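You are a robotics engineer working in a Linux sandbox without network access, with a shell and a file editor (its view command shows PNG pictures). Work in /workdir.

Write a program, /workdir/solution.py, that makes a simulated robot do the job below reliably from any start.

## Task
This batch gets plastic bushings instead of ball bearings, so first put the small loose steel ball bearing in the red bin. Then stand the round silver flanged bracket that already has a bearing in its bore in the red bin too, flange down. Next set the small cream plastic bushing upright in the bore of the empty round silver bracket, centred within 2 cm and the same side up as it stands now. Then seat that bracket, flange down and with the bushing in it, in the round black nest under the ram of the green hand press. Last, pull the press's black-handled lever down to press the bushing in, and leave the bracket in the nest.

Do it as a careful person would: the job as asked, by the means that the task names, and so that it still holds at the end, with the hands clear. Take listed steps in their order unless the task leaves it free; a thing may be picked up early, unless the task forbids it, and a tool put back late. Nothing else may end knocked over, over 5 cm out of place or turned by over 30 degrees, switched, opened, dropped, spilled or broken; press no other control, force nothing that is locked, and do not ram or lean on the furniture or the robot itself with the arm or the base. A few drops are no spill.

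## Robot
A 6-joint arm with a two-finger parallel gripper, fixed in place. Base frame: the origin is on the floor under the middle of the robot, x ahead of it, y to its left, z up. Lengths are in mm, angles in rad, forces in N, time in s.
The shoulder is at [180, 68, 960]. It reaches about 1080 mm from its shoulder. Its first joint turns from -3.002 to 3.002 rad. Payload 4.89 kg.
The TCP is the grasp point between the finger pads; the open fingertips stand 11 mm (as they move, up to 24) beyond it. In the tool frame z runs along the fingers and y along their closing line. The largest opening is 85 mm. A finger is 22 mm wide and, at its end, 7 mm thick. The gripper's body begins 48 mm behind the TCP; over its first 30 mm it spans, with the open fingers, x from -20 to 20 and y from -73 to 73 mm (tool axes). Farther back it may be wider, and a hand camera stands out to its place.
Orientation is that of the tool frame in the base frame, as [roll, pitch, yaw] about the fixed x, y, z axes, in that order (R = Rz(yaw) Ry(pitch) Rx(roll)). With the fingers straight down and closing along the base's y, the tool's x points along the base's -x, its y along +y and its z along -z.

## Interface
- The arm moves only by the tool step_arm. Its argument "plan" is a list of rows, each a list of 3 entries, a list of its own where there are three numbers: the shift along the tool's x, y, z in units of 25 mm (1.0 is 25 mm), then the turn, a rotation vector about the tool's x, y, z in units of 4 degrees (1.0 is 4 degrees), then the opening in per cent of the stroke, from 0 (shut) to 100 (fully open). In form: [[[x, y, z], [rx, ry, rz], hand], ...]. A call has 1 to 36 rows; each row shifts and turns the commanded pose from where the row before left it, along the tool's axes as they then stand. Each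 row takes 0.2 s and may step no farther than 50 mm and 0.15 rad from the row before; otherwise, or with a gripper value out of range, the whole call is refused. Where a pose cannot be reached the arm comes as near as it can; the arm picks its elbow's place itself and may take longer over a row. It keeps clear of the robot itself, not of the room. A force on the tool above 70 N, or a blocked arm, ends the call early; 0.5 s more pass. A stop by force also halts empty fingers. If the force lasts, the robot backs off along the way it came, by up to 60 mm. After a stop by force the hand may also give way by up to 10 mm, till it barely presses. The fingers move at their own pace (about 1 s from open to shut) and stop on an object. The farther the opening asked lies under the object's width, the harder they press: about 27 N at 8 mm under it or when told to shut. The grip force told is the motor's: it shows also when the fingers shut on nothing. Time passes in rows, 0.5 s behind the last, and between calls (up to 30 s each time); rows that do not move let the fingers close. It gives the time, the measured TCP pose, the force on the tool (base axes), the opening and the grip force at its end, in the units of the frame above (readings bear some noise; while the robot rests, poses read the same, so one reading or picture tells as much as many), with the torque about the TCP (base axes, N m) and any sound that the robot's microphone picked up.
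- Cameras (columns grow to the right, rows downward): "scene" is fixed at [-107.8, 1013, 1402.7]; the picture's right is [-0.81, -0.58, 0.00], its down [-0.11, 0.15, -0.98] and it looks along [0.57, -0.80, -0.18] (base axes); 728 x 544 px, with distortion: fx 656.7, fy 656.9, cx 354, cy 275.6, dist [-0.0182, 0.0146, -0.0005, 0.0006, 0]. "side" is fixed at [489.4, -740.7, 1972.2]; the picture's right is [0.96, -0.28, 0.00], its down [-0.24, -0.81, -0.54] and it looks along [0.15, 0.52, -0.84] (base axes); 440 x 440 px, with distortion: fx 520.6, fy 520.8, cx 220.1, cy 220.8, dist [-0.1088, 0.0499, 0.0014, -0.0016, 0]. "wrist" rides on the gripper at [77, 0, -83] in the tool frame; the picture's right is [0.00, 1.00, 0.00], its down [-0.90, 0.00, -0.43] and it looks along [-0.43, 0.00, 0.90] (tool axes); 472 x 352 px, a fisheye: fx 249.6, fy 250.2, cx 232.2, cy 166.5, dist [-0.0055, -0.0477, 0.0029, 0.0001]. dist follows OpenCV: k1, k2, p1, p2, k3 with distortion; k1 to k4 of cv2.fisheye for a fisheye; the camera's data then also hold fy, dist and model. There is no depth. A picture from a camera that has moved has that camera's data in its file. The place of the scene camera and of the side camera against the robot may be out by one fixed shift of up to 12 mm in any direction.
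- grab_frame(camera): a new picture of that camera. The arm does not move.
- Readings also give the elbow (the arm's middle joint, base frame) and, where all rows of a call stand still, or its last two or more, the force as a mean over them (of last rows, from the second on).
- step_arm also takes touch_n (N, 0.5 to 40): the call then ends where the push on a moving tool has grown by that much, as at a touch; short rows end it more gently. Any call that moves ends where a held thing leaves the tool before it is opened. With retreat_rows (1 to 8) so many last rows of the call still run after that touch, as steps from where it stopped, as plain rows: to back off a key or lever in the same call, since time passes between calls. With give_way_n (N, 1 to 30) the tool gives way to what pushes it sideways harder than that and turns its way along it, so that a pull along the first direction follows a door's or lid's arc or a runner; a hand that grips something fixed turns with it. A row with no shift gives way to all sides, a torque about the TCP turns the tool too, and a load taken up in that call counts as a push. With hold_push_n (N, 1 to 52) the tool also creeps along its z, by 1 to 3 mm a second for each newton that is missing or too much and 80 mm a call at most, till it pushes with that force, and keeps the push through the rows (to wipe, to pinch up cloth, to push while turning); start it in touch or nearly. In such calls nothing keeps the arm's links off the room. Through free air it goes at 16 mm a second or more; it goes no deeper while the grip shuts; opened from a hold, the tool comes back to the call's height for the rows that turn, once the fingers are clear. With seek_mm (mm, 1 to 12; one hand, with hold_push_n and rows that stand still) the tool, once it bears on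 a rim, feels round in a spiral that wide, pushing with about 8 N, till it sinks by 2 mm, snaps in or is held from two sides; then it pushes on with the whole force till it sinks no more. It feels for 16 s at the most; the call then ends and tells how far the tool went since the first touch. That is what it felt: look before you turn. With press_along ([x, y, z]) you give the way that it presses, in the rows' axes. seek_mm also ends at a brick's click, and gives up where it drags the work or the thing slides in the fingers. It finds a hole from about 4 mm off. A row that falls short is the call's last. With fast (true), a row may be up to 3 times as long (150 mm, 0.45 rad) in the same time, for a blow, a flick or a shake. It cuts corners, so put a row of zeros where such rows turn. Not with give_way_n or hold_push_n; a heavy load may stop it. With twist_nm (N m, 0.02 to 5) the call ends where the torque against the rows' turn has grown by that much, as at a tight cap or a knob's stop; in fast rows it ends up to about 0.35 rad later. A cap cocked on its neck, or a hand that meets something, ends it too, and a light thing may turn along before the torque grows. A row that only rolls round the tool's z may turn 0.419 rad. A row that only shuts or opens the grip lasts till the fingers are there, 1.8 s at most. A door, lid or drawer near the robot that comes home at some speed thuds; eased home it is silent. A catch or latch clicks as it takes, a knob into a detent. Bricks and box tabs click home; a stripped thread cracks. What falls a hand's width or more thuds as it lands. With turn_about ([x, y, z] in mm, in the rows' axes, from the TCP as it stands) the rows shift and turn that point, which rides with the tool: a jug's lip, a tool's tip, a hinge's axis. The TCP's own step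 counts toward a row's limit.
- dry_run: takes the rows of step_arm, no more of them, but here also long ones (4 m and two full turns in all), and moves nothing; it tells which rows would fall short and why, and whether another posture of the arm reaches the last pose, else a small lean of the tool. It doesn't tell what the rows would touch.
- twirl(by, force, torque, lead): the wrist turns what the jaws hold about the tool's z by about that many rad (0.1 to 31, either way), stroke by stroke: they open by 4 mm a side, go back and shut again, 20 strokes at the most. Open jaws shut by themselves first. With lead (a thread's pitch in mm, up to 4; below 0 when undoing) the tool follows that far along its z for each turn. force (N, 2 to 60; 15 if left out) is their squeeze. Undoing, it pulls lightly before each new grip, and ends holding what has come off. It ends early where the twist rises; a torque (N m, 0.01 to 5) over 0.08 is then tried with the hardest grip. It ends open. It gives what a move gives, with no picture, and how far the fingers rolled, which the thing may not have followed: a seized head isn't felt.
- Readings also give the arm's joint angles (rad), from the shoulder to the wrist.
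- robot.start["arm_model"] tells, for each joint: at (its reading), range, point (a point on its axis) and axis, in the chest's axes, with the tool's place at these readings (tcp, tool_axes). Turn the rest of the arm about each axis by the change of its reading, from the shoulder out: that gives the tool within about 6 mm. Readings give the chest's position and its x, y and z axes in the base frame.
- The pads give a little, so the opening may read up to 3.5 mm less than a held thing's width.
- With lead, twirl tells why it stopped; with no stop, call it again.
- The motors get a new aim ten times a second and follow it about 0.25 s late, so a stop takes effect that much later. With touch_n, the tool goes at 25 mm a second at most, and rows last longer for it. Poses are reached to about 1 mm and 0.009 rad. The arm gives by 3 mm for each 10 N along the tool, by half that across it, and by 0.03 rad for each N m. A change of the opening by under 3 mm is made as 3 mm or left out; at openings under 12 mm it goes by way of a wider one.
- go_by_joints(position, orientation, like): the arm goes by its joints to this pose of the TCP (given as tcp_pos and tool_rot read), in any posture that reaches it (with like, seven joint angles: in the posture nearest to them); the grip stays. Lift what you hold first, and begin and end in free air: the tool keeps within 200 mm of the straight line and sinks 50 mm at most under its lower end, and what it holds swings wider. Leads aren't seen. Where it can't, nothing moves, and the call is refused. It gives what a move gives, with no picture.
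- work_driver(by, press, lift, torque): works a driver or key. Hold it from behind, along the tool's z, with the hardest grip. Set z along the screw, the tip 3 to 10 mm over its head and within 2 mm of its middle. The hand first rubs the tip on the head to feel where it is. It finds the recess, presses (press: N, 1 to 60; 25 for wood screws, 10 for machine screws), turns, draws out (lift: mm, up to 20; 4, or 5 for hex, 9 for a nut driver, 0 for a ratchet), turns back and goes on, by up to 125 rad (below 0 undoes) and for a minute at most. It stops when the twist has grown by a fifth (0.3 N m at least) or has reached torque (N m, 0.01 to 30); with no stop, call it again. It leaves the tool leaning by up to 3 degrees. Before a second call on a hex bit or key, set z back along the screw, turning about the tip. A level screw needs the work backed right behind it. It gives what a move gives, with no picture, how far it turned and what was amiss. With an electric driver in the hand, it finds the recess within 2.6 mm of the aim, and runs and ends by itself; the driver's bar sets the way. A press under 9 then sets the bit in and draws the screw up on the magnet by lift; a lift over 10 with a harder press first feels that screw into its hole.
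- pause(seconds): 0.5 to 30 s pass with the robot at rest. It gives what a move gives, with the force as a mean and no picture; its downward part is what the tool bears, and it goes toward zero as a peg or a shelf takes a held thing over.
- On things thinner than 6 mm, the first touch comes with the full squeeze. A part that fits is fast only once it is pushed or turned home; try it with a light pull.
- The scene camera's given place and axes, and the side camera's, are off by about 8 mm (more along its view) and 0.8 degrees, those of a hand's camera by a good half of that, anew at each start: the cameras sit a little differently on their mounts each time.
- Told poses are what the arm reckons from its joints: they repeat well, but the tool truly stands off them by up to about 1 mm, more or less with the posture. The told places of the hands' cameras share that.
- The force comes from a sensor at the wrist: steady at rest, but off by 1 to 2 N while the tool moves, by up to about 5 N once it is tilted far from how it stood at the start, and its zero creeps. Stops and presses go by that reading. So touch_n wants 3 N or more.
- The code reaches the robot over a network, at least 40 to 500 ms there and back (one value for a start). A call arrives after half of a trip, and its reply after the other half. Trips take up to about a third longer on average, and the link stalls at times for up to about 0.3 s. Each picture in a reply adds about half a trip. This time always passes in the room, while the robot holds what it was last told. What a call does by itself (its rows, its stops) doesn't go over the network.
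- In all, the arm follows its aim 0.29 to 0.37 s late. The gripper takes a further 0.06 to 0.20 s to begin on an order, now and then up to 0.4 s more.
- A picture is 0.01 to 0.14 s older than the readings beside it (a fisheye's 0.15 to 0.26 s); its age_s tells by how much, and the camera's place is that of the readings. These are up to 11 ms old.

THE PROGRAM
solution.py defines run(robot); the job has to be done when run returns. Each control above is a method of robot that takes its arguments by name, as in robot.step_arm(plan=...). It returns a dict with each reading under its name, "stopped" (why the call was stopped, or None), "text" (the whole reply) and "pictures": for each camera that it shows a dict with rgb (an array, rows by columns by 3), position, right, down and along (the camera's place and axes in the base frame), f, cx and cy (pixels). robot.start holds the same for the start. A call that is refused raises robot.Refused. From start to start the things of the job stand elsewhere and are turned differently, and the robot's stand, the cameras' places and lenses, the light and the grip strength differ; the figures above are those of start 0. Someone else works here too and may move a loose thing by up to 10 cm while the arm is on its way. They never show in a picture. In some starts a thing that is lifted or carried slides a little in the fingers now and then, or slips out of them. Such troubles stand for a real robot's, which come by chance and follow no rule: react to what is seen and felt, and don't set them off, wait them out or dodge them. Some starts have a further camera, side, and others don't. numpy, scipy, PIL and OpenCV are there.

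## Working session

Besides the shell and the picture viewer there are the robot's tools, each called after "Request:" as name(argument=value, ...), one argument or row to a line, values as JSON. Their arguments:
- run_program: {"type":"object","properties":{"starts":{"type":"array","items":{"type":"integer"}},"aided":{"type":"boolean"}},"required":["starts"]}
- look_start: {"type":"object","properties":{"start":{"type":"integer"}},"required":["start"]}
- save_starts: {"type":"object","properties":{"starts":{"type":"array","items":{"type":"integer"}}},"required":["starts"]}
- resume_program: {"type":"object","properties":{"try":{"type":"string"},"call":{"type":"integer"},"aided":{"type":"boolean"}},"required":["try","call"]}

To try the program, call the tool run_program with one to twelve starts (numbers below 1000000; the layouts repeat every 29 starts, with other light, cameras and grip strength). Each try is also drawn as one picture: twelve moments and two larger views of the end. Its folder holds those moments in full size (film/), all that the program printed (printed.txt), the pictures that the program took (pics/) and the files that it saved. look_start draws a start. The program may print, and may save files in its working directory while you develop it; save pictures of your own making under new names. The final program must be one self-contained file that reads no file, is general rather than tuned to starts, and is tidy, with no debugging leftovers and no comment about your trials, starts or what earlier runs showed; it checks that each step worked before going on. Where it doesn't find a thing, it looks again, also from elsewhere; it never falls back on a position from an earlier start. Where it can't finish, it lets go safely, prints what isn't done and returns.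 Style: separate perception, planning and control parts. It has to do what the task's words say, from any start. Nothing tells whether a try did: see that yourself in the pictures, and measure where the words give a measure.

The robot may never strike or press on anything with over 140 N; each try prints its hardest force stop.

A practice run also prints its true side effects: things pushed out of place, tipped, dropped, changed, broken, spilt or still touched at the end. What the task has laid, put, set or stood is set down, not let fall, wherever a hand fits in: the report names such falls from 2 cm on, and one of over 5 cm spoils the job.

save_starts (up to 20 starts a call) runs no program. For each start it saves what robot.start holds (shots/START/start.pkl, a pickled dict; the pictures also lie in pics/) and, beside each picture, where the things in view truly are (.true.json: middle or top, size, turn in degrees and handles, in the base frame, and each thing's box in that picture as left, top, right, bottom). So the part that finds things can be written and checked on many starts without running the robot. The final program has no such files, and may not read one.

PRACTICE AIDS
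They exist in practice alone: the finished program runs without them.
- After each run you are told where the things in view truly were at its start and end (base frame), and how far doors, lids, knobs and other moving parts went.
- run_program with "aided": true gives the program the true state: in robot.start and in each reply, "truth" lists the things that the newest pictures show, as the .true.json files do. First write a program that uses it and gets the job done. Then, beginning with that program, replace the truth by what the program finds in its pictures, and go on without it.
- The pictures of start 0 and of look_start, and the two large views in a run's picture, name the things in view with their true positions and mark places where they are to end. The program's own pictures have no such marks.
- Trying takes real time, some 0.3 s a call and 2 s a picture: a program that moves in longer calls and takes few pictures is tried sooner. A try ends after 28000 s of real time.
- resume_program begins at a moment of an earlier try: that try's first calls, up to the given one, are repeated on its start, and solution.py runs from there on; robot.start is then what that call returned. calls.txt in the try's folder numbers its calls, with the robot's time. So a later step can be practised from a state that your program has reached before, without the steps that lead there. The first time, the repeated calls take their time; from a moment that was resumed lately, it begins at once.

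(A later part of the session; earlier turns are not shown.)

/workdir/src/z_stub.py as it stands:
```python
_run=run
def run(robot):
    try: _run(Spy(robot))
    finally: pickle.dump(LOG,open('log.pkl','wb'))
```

View /workdir/v/a.png

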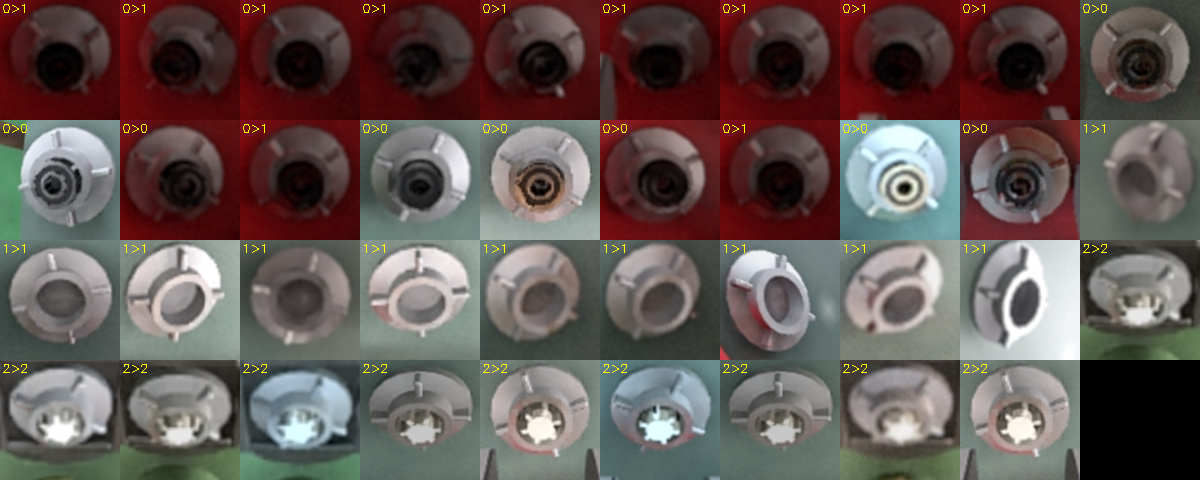

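```bash
cd /workdir; ls; wc -l src/*; cat build.sh; cat src/a_geometry.py
```

```text
S.npy
build.sh
cal_1.npy
cal_11.npy
cal_19.npy
cal_29.npy
cal_6.npy
cal_8.npy
cals.pkl
dev.py
explib.py
fing.py
fing2.py
lg.py
mont.py
pd.py
pics
runs
sfm.py
shots
solution.py
src
src_bak1
start0
summ.py
t_bin.py
t_cal.py
t_feat.py
t_feat2.py
t_feat3.py
t_feat4.py
t_lever.py
t_near.py
t_ov.py
t_parts.py
t_plan.py
t_press.py
t_rings.py
v
  243 src/a_geometry.py
  486 src/b_perception.py
   33 src/b_stub.py
  417 src/c_planning.py
  509 src/d_control.py
   48 src/z_dev.py
    4 src/z_stub.py
 1740 total
#!/bin/bash
# build.sh stub | dev | final
cd /workdir/src
case $1 in
 stub) F="a_geometry.py b_stub.py c_planning.py d_control.py z_stub.py";;
 dev) F="a_geometry.py b_perception.py c_planning.py d_control.py z_dev.py";;
 *) F="a_geometry.py b_perception.py c_planning.py d_control.py";;
esac
python - $F <<'P'
import sys
open('../solution.py','w').write('\n\n\n'.join(open(f).read().strip('\n') for f in sys.argv[1:])+'\n')
P
cd ..; python -c "import solution" && wc -l solution.py
"""Change a hand press station over from ball bearings to plastic bushings.

The loose bearing and the loaded bracket go in the red bin, the bushing goes in the empty
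bracket, that bracket goes in the press's nest, and the lever is pulled.

The file has four parts: shapes, perception, planning and control. Lengths are in mm and angles
in rad, in the robot's base frame. The press's own frame has its origin on the floor under the
nest, its first axis pointing into the bench and its second axis to the left.
"""
from dataclasses import dataclass, field
from itertools import product

import cv2
import numpy as np
from scipy.optimize import least_squares
from scipy.spatial.transform import Rotation


class Trouble(Exception):
    """A step cannot go on as planned."""


class OutOfReach(Trouble):
    """The arm has no free way to a place."""


class Blocked(Trouble):
    """The arm was stopped on its way."""


class Undone(Trouble):
    """What the step before has done no longer holds."""


# ======================================================================================
# Shapes
# ======================================================================================

DEG = np.pi / 180
UP = np.array([0.0, 0.0, 1.0])

STROKE = 85.0

BENCH_Z = 750.0
BENCH_DEPTH = (-90.0, 280.0)
BENCH_LENGTH = (-480.0, 915.0)
RAIL_FOOT = (-90.0, 630.0)     # depth and height of the lower edge of the bench's front rail
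PRESS_BASE_Z = 785.0
NEST_Z, NEST_RADIUS, NEST_RIM = 800.0, 48.0, 6.0
LEVER_PIVOT = np.array([30.0, -55.0, 1100.0])
LEVER_LEAN, LEVER_TRAVEL = 10 * DEG, 100 * DEG
HANDLE_REACH, HANDLE_RADIUS = 236.0, 14.0
BIN_OUTER, BIN_BODY, BIN_INNER = np.array([[106.0, 76.0], [100.0, 70.0], [95.0, 65.0]])
BIN_FLOOR_Z, BIN_RIM_Z = 754.0, 825.0
TAPE_RADIUS, TAPE_HOLE, TAPE_TOP_Z = 52.0, 38.0, 846.0
BOSS_HEIGHT, BORE_FLOOR = 16.0, 4.0

# Fixed things in the press's frame: spans along its three axes, and the corner radius.
PRESS_BLOCKS = [
    ((-80, 160), (-80, 80), (BENCH_Z, PRESS_BASE_Z), 5),      # base
    ((-70, -54), (-70, -54), (PRESS_BASE_Z, 795), 8),         # bolt
    ((-70, -54), (54, 70), (PRESS_BASE_Z, 795), 8),           # bolt
    ((-48, 48), (-48, 48), (PRESS_BASE_Z, NEST_Z), 48),       # nest
    ((78, 134), (-28, 28), (PRESS_BASE_Z, 842), 28),          # collar
    ((87, 125), (-19, 19), (842, 1216), 19),                  # column
    ((-11, 11), (-11, 11), (855, 1196), 11),                  # ram
    ((-32, 152), (-34, 34), (1050, 1152), 5),                 # head
    ((8, 52), (-70, -30), (1078, 1122), 0),                   # lever hub
]
LEVER_BLOCKS = [
    ((22, 58), (-62, -48), (1100, 1210), 0),
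    ((40, 76), (-62, -48), (1210, 1300), 0),
    ((50, 98), (-70, -40), (1300, 1406), 0),
]
SHELF_BLOCKS = [
    ((115, 900), (-460, 765), (1248, 1288), 0),               # board
    ((115, 900), (700, 765), (1198, 1250), 0),                # side beam
    ((115, 900), (-460, -395), (1198, 1250), 0),              # side beam
    ((180, 900), (-450, 740), (1288, 1490), 0),               # instruments
    ((156, 210), (660, 715), (BENCH_Z, 1250), 0),             # leg
    ((156, 210), (-410, -355), (BENCH_Z, 1250), 0),           # leg
    ((345, 900), (-900, 1400), (BENCH_Z, 800), 0),            # goods on the conveyor
]


@dataclass(frozen=True)
class Kind:
    """A kind of loose part, and how the fingers take it."""
    label: str
    radius: float
    height: float
    widths: tuple        # the range of openings that mean it is held
    opening: float       # opening of the fingers around it
    tip_height: float    # height of the fingertips over its foot


BEARING = Kind("ball bearing", 11.0, 8.0, (18.5, 24.0), 34.0, 2.0)
LOADED = Kind("loaded bracket", 24.0, 22.0, (25.5, 33.5), 42.0, 6.0)
BUSHING = Kind("bushing", 10.0, 16.0, (16.0, 22.0), 32.0, 8.0)
EMPTY = Kind("empty bracket", 24.0, 16.0, (25.5, 33.5), 42.0, 6.0)
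FITTED = Kind("bracket with the bushing", 24.0, 20.0, (25.5, 33.5), 42.0, 5.5)
KINDS = (BEARING, LOADED, BUSHING, EMPTY)


def unit(vectors):
    return vectors / np.maximum(np.linalg.norm(vectors, axis=-1, keepdims=True), 1e-9)


def wrap(angle):
    return (angle + np.pi) % (2 * np.pi) - np.pi


def turn_z(angle):
    return Rotation.from_rotvec(angle * UP).as_matrix()


@dataclass
class Frame:
    """A place and a turn on the floor plan; heights are those of the base frame."""
    x: float
    y: float
    yaw: float

    @property
    def origin(self):
        return np.array([self.x, self.y, 0.0])

    def to_base(self, points):
        return np.asarray(points, float) @ turn_z(self.yaw).T + self.origin

    def to_local(self, points):
        return (np.asarray(points, float) - self.origin) @ turn_z(self.yaw)


@dataclass
class Scene:
    """What is known of the work place. Parts are kept as the middle of their foot."""
    press: Frame = None
    bin: Frame = None
    tape: Frame = None
    parts: dict = field(default_factory=dict)


def over_bench(press, points, margins=(0, 0)):
    """Whether points lie over the bench, with its depth widened at the front and the back."""
    u, v, _ = np.moveaxis(press.to_local(points), -1, 0)
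    return ((u > BENCH_DEPTH[0] - margins[0]) & (u < BENCH_DEPTH[1] + margins[1])
            & (v > BENCH_LENGTH[0]) & (v < BENCH_LENGTH[1]))


def in_bin(scene, points):
    if not scene.bin:
        return np.zeros(np.shape(points)[:-1], bool)
    return (np.abs(scene.bin.to_local(points)[..., :2]) < BIN_INNER).all(-1)


def resting_height(scene, points):
    """The height of what a part would stand on at these places."""
    u, v, _ = np.moveaxis(scene.press.to_local(points), -1, 0)
    (front, back), (_, side), *_ = PRESS_BLOCKS[0]
    on_base = (u > front) & (u < back) & (np.abs(v) < side)
    return np.select([np.hypot(u, v) < NEST_RADIUS, on_base, in_bin(scene, points)],
                     [NEST_Z, PRESS_BASE_Z, BIN_FLOOR_Z], BENCH_Z)


def fingertip_reach(opening):
    """How far the fingertips stand beyond the TCP; the fingers swing on parallel links."""
    return np.sqrt(57.15 ** 2 - (opening / 2 - 5.7) ** 2) - 33.25


def hand_spheres(opening):
    """Spheres [x, y, z, radius] that fill the hand, in the tool's frame."""
    gap, tip = opening / 2, fingertip_reach(opening)
    side = [(x, gap + 3.5, tip - back, 3.5)
            for x in (-8, -2.7, 2.7, 8) for back in (3.2, 8, 14, 20, 27, 34)]
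    side += [(0, gap + 6.5, tip - back, 7) for back in (14, 22, 31)]
    knuckle = np.linspace((gap + 7.5, tip - 47), (12.7, -82), 4)
    side += [(x, y, z, 8) for x in (-12, 0, 12) for y, z in knuckle]
    link = np.linspace((gap + 26, tip - 50), (55 + 0.11 * opening, -66 - 0.3 * opening), 6)
    side += [(x, y, z, 7.5) for x in (-7, 7) for y, z in [*link, (gap + 17, tip - 48)]]
    side += [(0, 16, -63, 16), (0, 28, -82, 16), (-45, 8, -97, 12), (-45, 8, -116, 12),
             (83, 5, -102, 20), (25, 10, -108, 12), (10, 25, -108, 12), (-10, 25, -108, 12)]
    middle = [(55, 0, -120, 12)] + [(0, 0, z, 40) for z in (-125, -150, -175, -200)]
    return np.vstack([side, np.array(side) * [1, -1, 1, 1], middle])


def placed_blocks(frame, blocks):
    """Upright blocks as rows of [middle, half sizes, corner radius, yaw]."""
    rows = []
    for *spans, corner in blocks:
        spans = np.array(spans, float)
        rows.append([*frame.to_base(spans.mean(1)), *np.ptp(spans, axis=1) / 2, corner, frame.yaw])
    return rows


def post(place, radius, bottom, top):
    return [place[0], place[1], (bottom + top) / 2, radius, radius, (top - bottom) / 2, radius, 0]


def obstacles(scene, without=(), lever=True):
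    """Everything that stands on or over the bench, but for the parts named."""
    rows = placed_blocks(scene.press, PRESS_BLOCKS + SHELF_BLOCKS + LEVER_BLOCKS * lever)
    if scene.bin:
        (long, wide), (inner_long, inner_wide) = BIN_OUTER, BIN_INNER
        height = (BENCH_Z, BIN_RIM_Z)
        rows += placed_blocks(scene.bin, [
            ((-long, long), (inner_wide, wide), height, 0),
            ((-long, long), (-wide, -inner_wide), height, 0),
            ((inner_long, long), (-wide, wide), height, 0),
            ((-long, -inner_long), (-wide, wide), height, 0)])
    if scene.tape:
        rows.append(post(scene.tape.origin, TAPE_RADIUS + 3, BENCH_Z, TAPE_TOP_Z))
    for kind, foot in scene.parts.items():
        if kind not in without:
            rows.append(post(foot, kind.radius, foot[2], foot[2] + min(kind.height, 8)))
            rows.append(post(foot, min(kind.radius, 16), foot[2], foot[2] + kind.height))
    return np.array(rows)


def bin_leeway(scene):
    """The room that the bin could take up, were it pushed aside."""
    long, wide = BIN_OUTER + 100
    return placed_blocks(scene.bin, [((-long, long), (-wide, wide), (BENCH_Z, BIN_RIM_Z), 100)])


def distance_to_blocks(centres, radii, blocks, horizon=60.0):
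    """The least gap between each set of spheres and the blocks, counted up to a horizon."""
    gaps = np.full(centres.shape[:2], horizon)
    for x, y, z, half_x, half_y, half_z, corner, yaw in blocks:
        over = np.abs(centres[..., 2] - z) - half_z
        near = over - radii < gaps
        cos, sin = np.cos(yaw), np.sin(yaw)
        dx, dy, over = centres[..., 0][near] - x, centres[..., 1][near] - y, over[near]
        along = np.abs(cos * dx + sin * dy) - half_x + corner
        across = np.abs(cos * dy - sin * dx) - half_y + corner
        beside = (np.hypot(np.maximum(along, 0), np.maximum(across, 0))
                  + np.minimum(np.maximum(along, across), 0) - corner)
        gap = (np.hypot(np.maximum(beside, 0), np.maximum(over, 0))
               + np.minimum(np.maximum(beside, over), 0))
        gaps[near] = np.minimum(gaps[near], gap - np.broadcast_to(radii, near.shape)[near])
    return gaps.min(1)
```

```bash
cd /workdir; cat src/b_perception.py | sed -n 1,420p
```

```text
# ======================================================================================
# Perception
# ======================================================================================

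HAND_CAMERA = np.array([76.85, 0.0, -82.97])
HAND_CAMERA_AXES = np.array([[0.0, 1.0, 0.0], [-0.9027, 0.0, -0.4304], [-0.4304, 0.0, 0.9027]])
MOUNT_SCATTER = np.array([4.0, 4.0, 6.0, 0.35 * DEG, 0.35 * DEG, 0.35 * DEG])

# Stretches of the outline of one fully open finger as the hand camera sees it, in the tool's frame.
FINGER_OUTLINE = np.array([
    [[-9.7, 42.1, -24.0], [-9.7, 42.1, 4.0]],
    [[-6.0, 42.2, 9.5], [5.0, 42.1, 9.6]],
    [[7.4, 55.3, -3.9], [7.4, 55.4, -22.1]],
    [[12.2, 72.9, -44.6], [12.2, 71.1, -59.0]],
    [[11.3, 64.8, -35.4], [11.3, 68.2, -34.4]],
    [[16.8, 38.7, -56.7], [16.7, 32.9, -63.5]],
    [[9.8, 9.8, -48.7], [9.8, 16.1, -48.7]],
    [[9.7, 2.4, -50.1], [9.7, 7.9, -48.7]],
    [[12.4, 51.7, -29.0], [12.5, 54.5, -31.5]]])


@dataclass
class Shot:
    """A picture of the hand camera, with the tool's place and the opening when it was taken."""
    picture: dict
    position: np.ndarray
    axes: np.ndarray
    opening: float


class Camera:
    """The hand's fisheye at one place. The mount is its shift and turn from where it is told to be."""

    def __init__(self, picture, position, axes, mount):
        self.focal = np.array([picture["f"], picture["fy"]])
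        self.centre = np.array([picture["cx"], picture["cy"]])
        self.distortion = np.array(picture["dist"], float)
        self.position = position + mount[:3] @ axes
        self.axes = Rotation.from_rotvec(mount[3:]).as_matrix().T @ axes

    def bend(self, angles):
        return angles * np.polyval([*self.distortion[::-1], 1.0], angles ** 2)

    def project(self, points):
        local = (points - self.position) @ self.axes.T
        angles = np.arctan2(np.linalg.norm(local[..., :2], axis=-1), local[..., 2])
        radii = self.bend(np.minimum(angles, 1.3))
        return self.centre + self.focal * unit(local[..., :2]) * radii[..., None]

    def places(self, pixels, height):
        """Where the rays through pixels meet a level; far away for those that do not."""
        offsets = (pixels - self.centre) / self.focal
        table = np.linspace(0, 1.3, 400)
        angles = np.interp(np.linalg.norm(offsets, axis=-1), self.bend(table), table)[..., None]
        rays = np.concatenate([unit(offsets) * np.sin(angles), np.cos(angles)], -1) @ self.axes
        return self.position + rays * (height - self.position[2]) / np.minimum(rays[..., 2:], -1e-3)


class View(Camera):
    """A picture of the hand camera, with the parts of it that show the room."""

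    def __init__(self, shot, mount, held_spheres=()):
        picture = shot.picture
        axes = np.array([picture["right"], picture["down"], picture["along"]], float)
        super().__init__(picture, np.array(picture["position"], float), axes, mount)
        logs = np.log(cv2.GaussianBlur(picture["rgb"].astype(np.float32), (0, 0), 0.7) + 12)
        red, green, blue = np.moveaxis(logs, 2, 0)
        self.light = logs.mean(2)
        self.redness = red - np.maximum(2 * green - blue, blue)
        self.greenness = green - (red + blue) / 2
        self.yellowness = np.minimum(red, green) - blue

        rows, columns = np.indices(self.light.shape)
        reach = np.linalg.norm((np.dstack([columns, rows]) - self.centre) / self.focal, axis=2)
        self.clear = (reach < 0.93).astype(np.uint8)
        for *centre, radius in [*hand_spheres(shot.opening), *held_spheres]:
            centre = shot.position + shot.axes @ centre
            if (centre - self.position) @ self.axes[2] > radius + 5:
                size = self.focal[0] * (radius + 1) / np.linalg.norm(centre - self.position)
                pixel = np.round(self.project(centre)).astype(int)
                cv2.circle(self.clear, tuple(pixel.tolist()), int(size + 1), 0, -1)

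    def sample(self, image, points):
        """The image's values at a grid of points, and where the view of them is clear."""
        pixels = self.project(points).astype(np.float32)
        values = cv2.remap(image, pixels, None, cv2.INTER_CUBIC, borderMode=cv2.BORDER_REPLICATE)
        return values, cv2.remap(self.clear, pixels, None, cv2.INTER_NEAREST) > 0


def level_grid(middle, half_size, step):
    """Points on a level square; rows run along y and columns along x."""
    steps = np.arange(-int(half_size / step), int(half_size / step) + 1) * step
    return middle + np.dstack([*np.meshgrid(steps, steps), np.zeros((len(steps),) * 2)])


def fit_edges(sights, guess, scatter, reaches):
    """Adjust a model till its edges lie on those in pictures.

    Each sight is an image and a function that gives, for the model's numbers, pixels on its
    edges and pixels a little to the brighter side of them. Returns the numbers and the share of
    the edges that were met.
    """
    numbers = guess
    for reach in reaches:
        found = []
        for image, edges_of in sights:
            pixels, beside = edges_of(numbers)
            normals = unit(beside - pixels)
            steps = np.arange(-reach - 1, reach + 1.01, 0.25)
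            lines = (pixels[:, None] + steps[:, None] * normals[:, None]).astype(np.float32)
            profiles = cv2.remap(image, lines, None, cv2.INTER_CUBIC, borderValue=np.nan)
            rises = np.nan_to_num(profiles[:, 4:] - profiles[:, :-4])
            weights = np.maximum(rises - 0.7 * rises.max(1, keepdims=True), 1e-9)
            offsets = (weights * steps[2:-2]).sum(1) / weights.sum(1)
            strength = np.clip(rises.max(1) / 0.04, 0, 1) * (np.abs(offsets) < reach)
            found.append((edges_of, pixels + offsets[:, None] * normals, normals, strength))

        def misses(numbers, found=found):
            return np.concatenate([((edges_of(numbers)[0] - targets) * normals).sum(1)
                                   for edges_of, targets, normals, _ in found])

        strengths = np.concatenate([strength for *_, strength in found])
        numbers = least_squares(
            lambda numbers: np.append(strengths * misses(numbers) / 0.3,
                                      (numbers - guess) / scatter),
            numbers, x_scale=scatter, loss="soft_l1").x
    return numbers, np.mean(strengths * (np.abs(misses(numbers)) < 1.2))


def find_mount(shots):
    """How the hand camera truly sits, from the outline of the open fingers in its pictures."""
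    mean = np.mean([shot.picture["rgb"] for shot in shots], axis=(0, 3)).astype(np.float32)
    told = np.mean([(shot.picture["position"] - shot.position) @ shot.axes for shot in shots], 0)
    image = cv2.GaussianBlur(np.log(mean + 25), (0, 0), 0.8)
    points = np.linspace(FINGER_OUTLINE[:, 0], FINGER_OUTLINE[:, 1], 6, axis=1).reshape(-1, 3)
    onward = 0.3 * np.repeat(unit(FINGER_OUTLINE[:, 1] - FINGER_OUTLINE[:, 0]), 6, axis=0)
    mirror = np.array([1, -1, 1])
    points, onward = np.vstack([points, points * mirror]), np.vstack([onward, -onward * mirror])

    def outline(mount, shifts=0.0):
        camera = Camera(shots[0].picture, told, HAND_CAMERA_AXES, mount)
        pixels = camera.project(points - shifts)
        along = unit(camera.project(points + onward - shifts) - pixels)
        return pixels, pixels + along[..., ::-1] * [1, -1]

    def contrast(shifts):
        sides = outline(np.zeros(6), (shifts @ HAND_CAMERA_AXES)[:, None])
        dark, bright = (cv2.remap(image, (side - (sides[1] - sides[0]) / 2).astype(np.float32), None,
                                  cv2.INTER_LINEAR, borderMode=cv2.BORDER_REPLICATE) for side in sides)
        return np.clip(bright - dark, -0.06, 0.06).sum(1)

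    across = np.arange(-14, 14.1, 0.7)
    shifts = np.array(list(product(across, across, np.arange(-21, 21.1, 1.5))))
    shift = shifts[np.argmax(np.concatenate([contrast(some) for some in np.array_split(shifts, 20)]))]
    return fit_edges([(image, outline)], np.append(shift, np.zeros(3)), MOUNT_SCATTER,
                     (4, 2.5, 1.5, 1.5))


def likeness(image, clear, pattern, extent):
    """The correlation of an image's clear parts with a pattern, for every place of the pattern."""
    def spread(values, weights):
        return cv2.filter2D(values * clear, -1, weights * extent, borderType=cv2.BORDER_CONSTANT)

    count = spread(1.0, 1.0) + 1e-6
    mean, mean_pattern = spread(image, 1.0) / count, spread(1.0, pattern) / count
    both = spread(image, pattern) / count - mean * mean_pattern
    scatter = spread(image ** 2, 1.0) / count - mean ** 2
    scatter_pattern = spread(1.0, pattern ** 2) / count - mean_pattern ** 2
    seen = np.minimum(count / (0.5 * extent.sum()), 1)
    return seen * both / np.sqrt((np.abs(scatter) + 0.001) * (np.abs(scatter_pattern) + 0.02))


def find_press(view, middle, reach, step, yaws):
    """The press's green base with the dark nest on it, at the bench's edge over the green floor.

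    Returns the press's frame and how well the picture bears it out, up to 1.
    """
    grid = level_grid(middle * [1, 1, 0] + PRESS_BASE_Z * UP, reach + 300, step)
    green, clear = view.sample(view.greenness, grid)
    paint = green + view.sample(view.yellowness, grid)[0]
    green, paint = (np.clip(image, -0.2, 0.6).astype(float) for image in (green, paint))
    within = np.linalg.norm((grid - middle)[..., :2], axis=2) <= reach
    best, best_score = None, -np.inf
    for yaw in yaws:
        u, v, _ = np.moveaxis(level_grid(np.zeros(3), 360, step) @ turn_z(yaw), 2, 0)
        base = (u > -84) & (np.abs(v) < 82) & (np.hypot(u, v) > NEST_RADIUS + 2)
        around_base = (u > -110) & (u < 100) & (np.abs(v) < 125)
        along_edge = (u > -230) & (u < -60) & (np.abs(v) < 300)
        scores = within * (likeness(paint, clear, 1.0 * base, 1.0 * around_base)
                           + likeness(green, clear, 1.0 * (u < -148), 1.0 * along_edge)) / 2
        if scores.max() > best_score:
            x, y, _ = grid[np.unravel_index(np.argmax(scores), scores.shape)]
            best, best_score = Frame(x, y, yaw), scores.max()
    return best, best_score


def measure_press(views, press):
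    """The press's frame, from the outline of the nest and the front edge of the bench."""
    def nest_outline(view):
        angles = np.arange(0, 360, 7.5) * DEG
        outward = np.column_stack([np.cos(angles), np.sin(angles), np.zeros(len(angles))])
        facing = outward @ unit((view.position - press.origin) * [1, 1, 0])
        points = np.where(facing[:, None] > 0.2, (NEST_RADIUS - 1.3) * outward + PRESS_BASE_Z * UP,
                          NEST_RADIUS * outward + NEST_Z * UP)
        return lambda numbers: [view.project(Frame(*numbers[:3]).origin + points + aside * outward)
                                for aside in (0, 0.3)]

    def rail_edge(view):
        """The front rail's foot against the green floor, where it seems to lie at the bench's height."""
        depth = RAIL_FOOT[0]
        eye = press.to_local(view.position)
        depth += (eye[0] - depth) * (BENCH_Z - RAIL_FOOT[1]) / (eye[2] - RAIL_FOOT[1])
        points = np.array([(depth, v, BENCH_Z) for v in np.linspace(-300, 650, 61)])
        return lambda numbers: [
            view.project(Frame(*numbers[:3]).to_base(points + [numbers[3] - aside, 0, 0]))
            for aside in (0, 0.3)]

    sights = [(views[0].greenness, rail_edge(views[0]))]
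    sights += [(view.greenness, nest_outline(view)) for view in views]
    numbers, met = fit_edges(sights, np.array([press.x, press.y, press.yaw, 0.0]),
                             np.array([10, 10, 3 * DEG, 6]), (12, 7, 4, 2.5, 1.5))
    return Frame(*numbers[:3]), met


class BinOutline:
    """The outline of the red patch over the bench in one picture, as rays that graze the bin."""

    HEIGHTS = [*np.linspace(BENCH_Z, BIN_RIM_Z - 6, 5), BIN_RIM_Z - 5, BIN_RIM_Z]
    HALF_SIZES = np.array([BIN_BODY] * 5 + [BIN_OUTER] * 2)[:, None]

    def __init__(self, view, press):
        self.hits = None
        places = view.places(np.dstack(np.indices(view.light.shape)[::-1]), BENCH_Z + 40)
        steep = unit(view.position - places)[..., 2] > 0.4
        region = over_bench(press, places, (0, 130)) & steep & (view.clear > 0)
        red = region & (view.redness > 0.45)
        if red.sum() < 600 or view.position[2] < BIN_RIM_Z + 40:
            return
        mask = region & (view.redness > 0.45 * np.median(view.redness[red]))
        mask = cv2.morphologyEx(mask.astype(np.uint8), cv2.MORPH_OPEN, np.ones((3, 3)))
        lines = cv2.findContours(mask, cv2.RETR_EXTERNAL, cv2.CHAIN_APPROX_NONE)[0]
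        largest = max(map(cv2.contourArea, lines), default=0)
        pixels = [line[:, 0] for line in lines if cv2.contourArea(line) > max(largest / 8, 300)]
        pixels = np.vstack([np.zeros((0, 2), int), *pixels])
        inner = cv2.erode(region.astype(np.uint8), np.ones((7, 7)), borderValue=0)
        pixels = pixels[inner[pixels[:, 1], pixels[:, 0]] > 0]
        if len(pixels) >= 80:
            pixels = pixels[::1 + len(pixels) // 200]
            self.hits = np.array([view.places(pixels, height) for height in self.HEIGHTS])
            self.middle = np.median(places[red], axis=0)

    def misses(self, frame):
        """How far each ray passes outside the bin, were it to stand there."""
        beyond = np.abs(frame.to_local(self.hits)[..., :2]) - self.HALF_SIZES
        return (np.linalg.norm(np.maximum(beyond, 0), axis=2) + np.minimum(beyond.max(2), 0)).min(0)

    def contradicts(self, frame):
        return self.hits is not None and np.mean(self.misses(frame) > 7) > 0.1

    def confirms(self, frame):
        return (self.hits is not None and not self.contradicts(frame)
                and np.mean(np.abs(self.misses(frame)) < 5) > 0.5)

    def fit(self, known=None):
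        """The bin's frame, if three of its sides show."""
        if self.hits is None:
            return None
        guesses = [(*self.middle[:2], yaw) for yaw in np.arange(0, 180, 30) * DEG]
        if known and self.confirms(known):
            guesses = [(known.x, known.y, known.yaw)]
        fits = []
        for numbers in guesses:
            for scale in (12.0, 2.0):
                fit = least_squares(lambda numbers: self.misses(Frame(*numbers)), numbers,
                                    x_scale=[1, 1, 0.01], loss="cauchy", f_scale=scale, max_nfev=15)
                numbers = fit.x
            fits.append(fit)
        frame = Frame(*min(fits, key=lambda fit: fit.cost).x)
        grazing = np.abs(self.misses(frame)) < 3
        local = frame.to_local(self.hits[-1, grazing])[:, :2]
        at_ends = np.argmax(np.abs(local) - BIN_OUTER, axis=1) == 0
        sides = np.bincount(2 * at_ends + (np.where(at_ends, *local.T) > 0), minlength=4)
        good = grazing.mean() > 0.6 and np.sort(sides)[1] >= 8 and not self.contradicts(frame)
        return frame if good else None


class RoundMarks:
    """Measures, for every place on a patch of a level surface, how well round marks fit there."""

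    def __init__(self, view, middle, reach):
        self.view = view
        self.step = max(0.4 * np.linalg.norm(middle - view.position) / view.focal[0], 0.4)
        self.step = max(self.step, reach / 130)
        self.grid = level_grid(middle, reach + 30, self.step)
        self.toward = np.arctan2(*(view.position - middle)[1::-1])
        self.layers = {}

    def layer(self, height):
        """The picture laid on a level: its light, its edges by direction, and where it is clear."""
        if height not in self.layers:
            view, edges, power = self.view, 0.0, 0.0
            for image in (1.5 * view.greenness, view.light):
                values, clear = view.sample(image, self.grid + height * UP)
                slope_y, slope_x = np.gradient(values, self.step)
                edges = edges + (slope_x + 1j * slope_y) ** 2
                power = power + slope_x ** 2 + slope_y ** 2
            size = np.sqrt(power) + 1e-6
            noise = 2.5 * np.median(size[clear]) + 0.004 if clear.any() else 1.0
            self.layers[height] = values, clear * edges / (size * (size + noise)), clear
        return self.layers[height]

    def ring(self, radius, width, side=0):
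        """Weights on a ring, on its near (1) or far (-1) side or all round, and their bearings."""
        offsets = level_grid(np.zeros(3), radius + 3 * width + self.step, self.step)
        angles = np.arctan2(offsets[..., 1], offsets[..., 0])
        weights = np.exp(-0.5 * ((np.linalg.norm(offsets, axis=2) - radius) / width) ** 2)
        weights *= np.clip(1 + 3 * side * np.cos(angles - self.toward), 0, 2)
        return weights / weights.sum(), angles

    @staticmethod
    def spread(image, weights):
        return cv2.filter2D(image.astype(np.float32), -1, weights.astype(np.float32))

    def edge(self, radius, height, side=0):
        """Near 1 where a circular edge lies around the place, near 0 elsewhere."""
        _, edges, clear = self.layer(height)
        weights, angles = self.ring(radius, max(0.5, 0.7 * self.step), side)
        fit = (self.spread(edges.real, weights * np.cos(2 * angles))
               + self.spread(edges.imag, weights * np.sin(2 * angles)))
        return fit / np.maximum(self.spread(clear, weights), 0.6)

    def tone(self, radius, height, width=1.5):
        """The mean light on a ring around the place."""
        light, _, clear = self.layer(height)
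        weights, _ = self.ring(radius, width)
        return (self.spread((light - light.mean()) * clear, weights)
                / np.maximum(self.spread(clear, weights), 0.02) + light.mean())

    def peak(self, scores, at):
        """The place of a peak, finer than the grid."""
        near = tuple(slice(index - 2, index + 3) for index in at)
        weights = np.maximum(scores[near] - 0.9 * scores[at], 0)
        return np.tensordot(weights, self.grid[near], 2) / weights.sum()


def find_tape(view, press):
    """The stack of cream tape rolls to the right of the press, if it shows."""
    marks = RoundMarks(view, press.to_base([40, -240, BENCH_Z]), 170)
    top = TAPE_TOP_Z - BENCH_Z
    scores = (marks.edge(TAPE_HOLE, top) + marks.edge(TAPE_RADIUS, top, -1)
              + marks.edge(TAPE_RADIUS, 0, 1)) / 3
    scores *= press.to_local(marks.grid)[..., 1] < -120
    x, y, _ = marks.grid[np.unravel_index(np.argmax(scores), scores.shape)]
    return Frame(x, y, 0.0) if scores.max() > 0.3 else None


@dataclass
class Sighting:
    kind: Kind
    foot: np.ndarray
    score: float


def find_parts(view, middle, reach, least=0.25):
    """The parts that stand upright near a place and at its height, the surest first."""
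    marks = RoundMarks(view, middle, reach)
    edge, tone = marks.edge, marks.tone
    flange = (2 * edge(24, 4) + edge(23.7, 0, 1)) / 3
    bore = (2 * edge(11, BOSS_HEIGHT) + edge(14.3, BOSS_HEIGHT)) / 3
    inner_race = (edge(3.6, LOADED.height) + edge(6.2, LOADED.height)) / 2
    outer_race = (edge(8.6, LOADED.height) + edge(10.7, LOADED.height, -1)) / 2
    bracket = 0.6 * flange + 0.4 * np.maximum(bore, (inner_race + outer_race) / 2)
    bracket *= flange > least
    core = tone(0, 21, 2) - tone(19, 4)

    dark_seal = (tone(4.7, 8, 0.6) + tone(9.7, 8, 0.6)) / 2 - tone(7.4, 8, 0.6)
    paleness = tone(8, 3, 0.8) - tone(13, 3, 0.8)
    bearing = (sum(edge(radius, 8) for radius in (3.3, 6.2, 8.6, 10.8)) + edge(10.5, 0, 1)) / 5
    bearing *= np.clip(0.45 + 3 * dark_seal + 1.5 * np.maximum(-paleness, 0), 0, 1)
    bushing = (edge(10, 0, 1) + edge(10.6, 4, 1) + edge(10.5, 2) + edge(7, 16, -1)) / 4
    bushing *= np.clip(4 * paleness - 0.45 - 5 * np.maximum(dark_seal, 0), 0, 1)

    def kind_at(at):
        if bracket[at] < scores[at]:
            return BEARING if bearing[at] > bushing[at] else BUSHING
        if core[at] > 0.05:
            return FITTED
        return LOADED if (inner_race[at] - 0.31) / 0.2 - (core[at] + 0.8) / 0.8 > 0 else EMPTY

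    # What lies in a bracket's bore looks like a loose part, so plain brackets go first.
    plain = bracket > 0.38
    scores = np.where(plain, bracket, np.max([bracket, bearing, bushing], axis=0))
    ranks = scores + plain
    peaks = (scores > least) & (ranks == cv2.dilate(ranks, np.ones((5, 5))))
    peaks &= np.linalg.norm(marks.grid - middle, axis=2) <= reach
    found = []
    for at in sorted(zip(*np.nonzero(peaks)), key=lambda at: -ranks[at]):
        kind = kind_at(at)
        foot = marks.peak(bracket if plain[at] else scores, at)
        if all(np.linalg.norm(foot - other.foot) > 0.8 * (other.kind.radius + kind.radius)
               for other in found):
            found.append(Sighting(kind, foot, float(scores[at])))
    return found


class Eyes:
    """Keeps the scene up to date from the pictures of the hand camera."""

    LEAD_SCORE = 0.27      # worth a closer look, or enough for a part that is expected there
    SURE_SCORE = 0.40      # enough to name a part that is not expected there

    def __init__(self, scene):
        self.scene, self.mount = scene, np.zeros(6)
        self.open_shots, self.press_shots = [], []
        self.bin_seen_from, self.bin_in_sight = np.inf, False
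        self.stray_red = None      # a red patch that the known place of the bin does not explain
        self.scores = {}

    def view(self, shot, held_spheres=()):
        if shot.opening > STROKE - 1.5:
```

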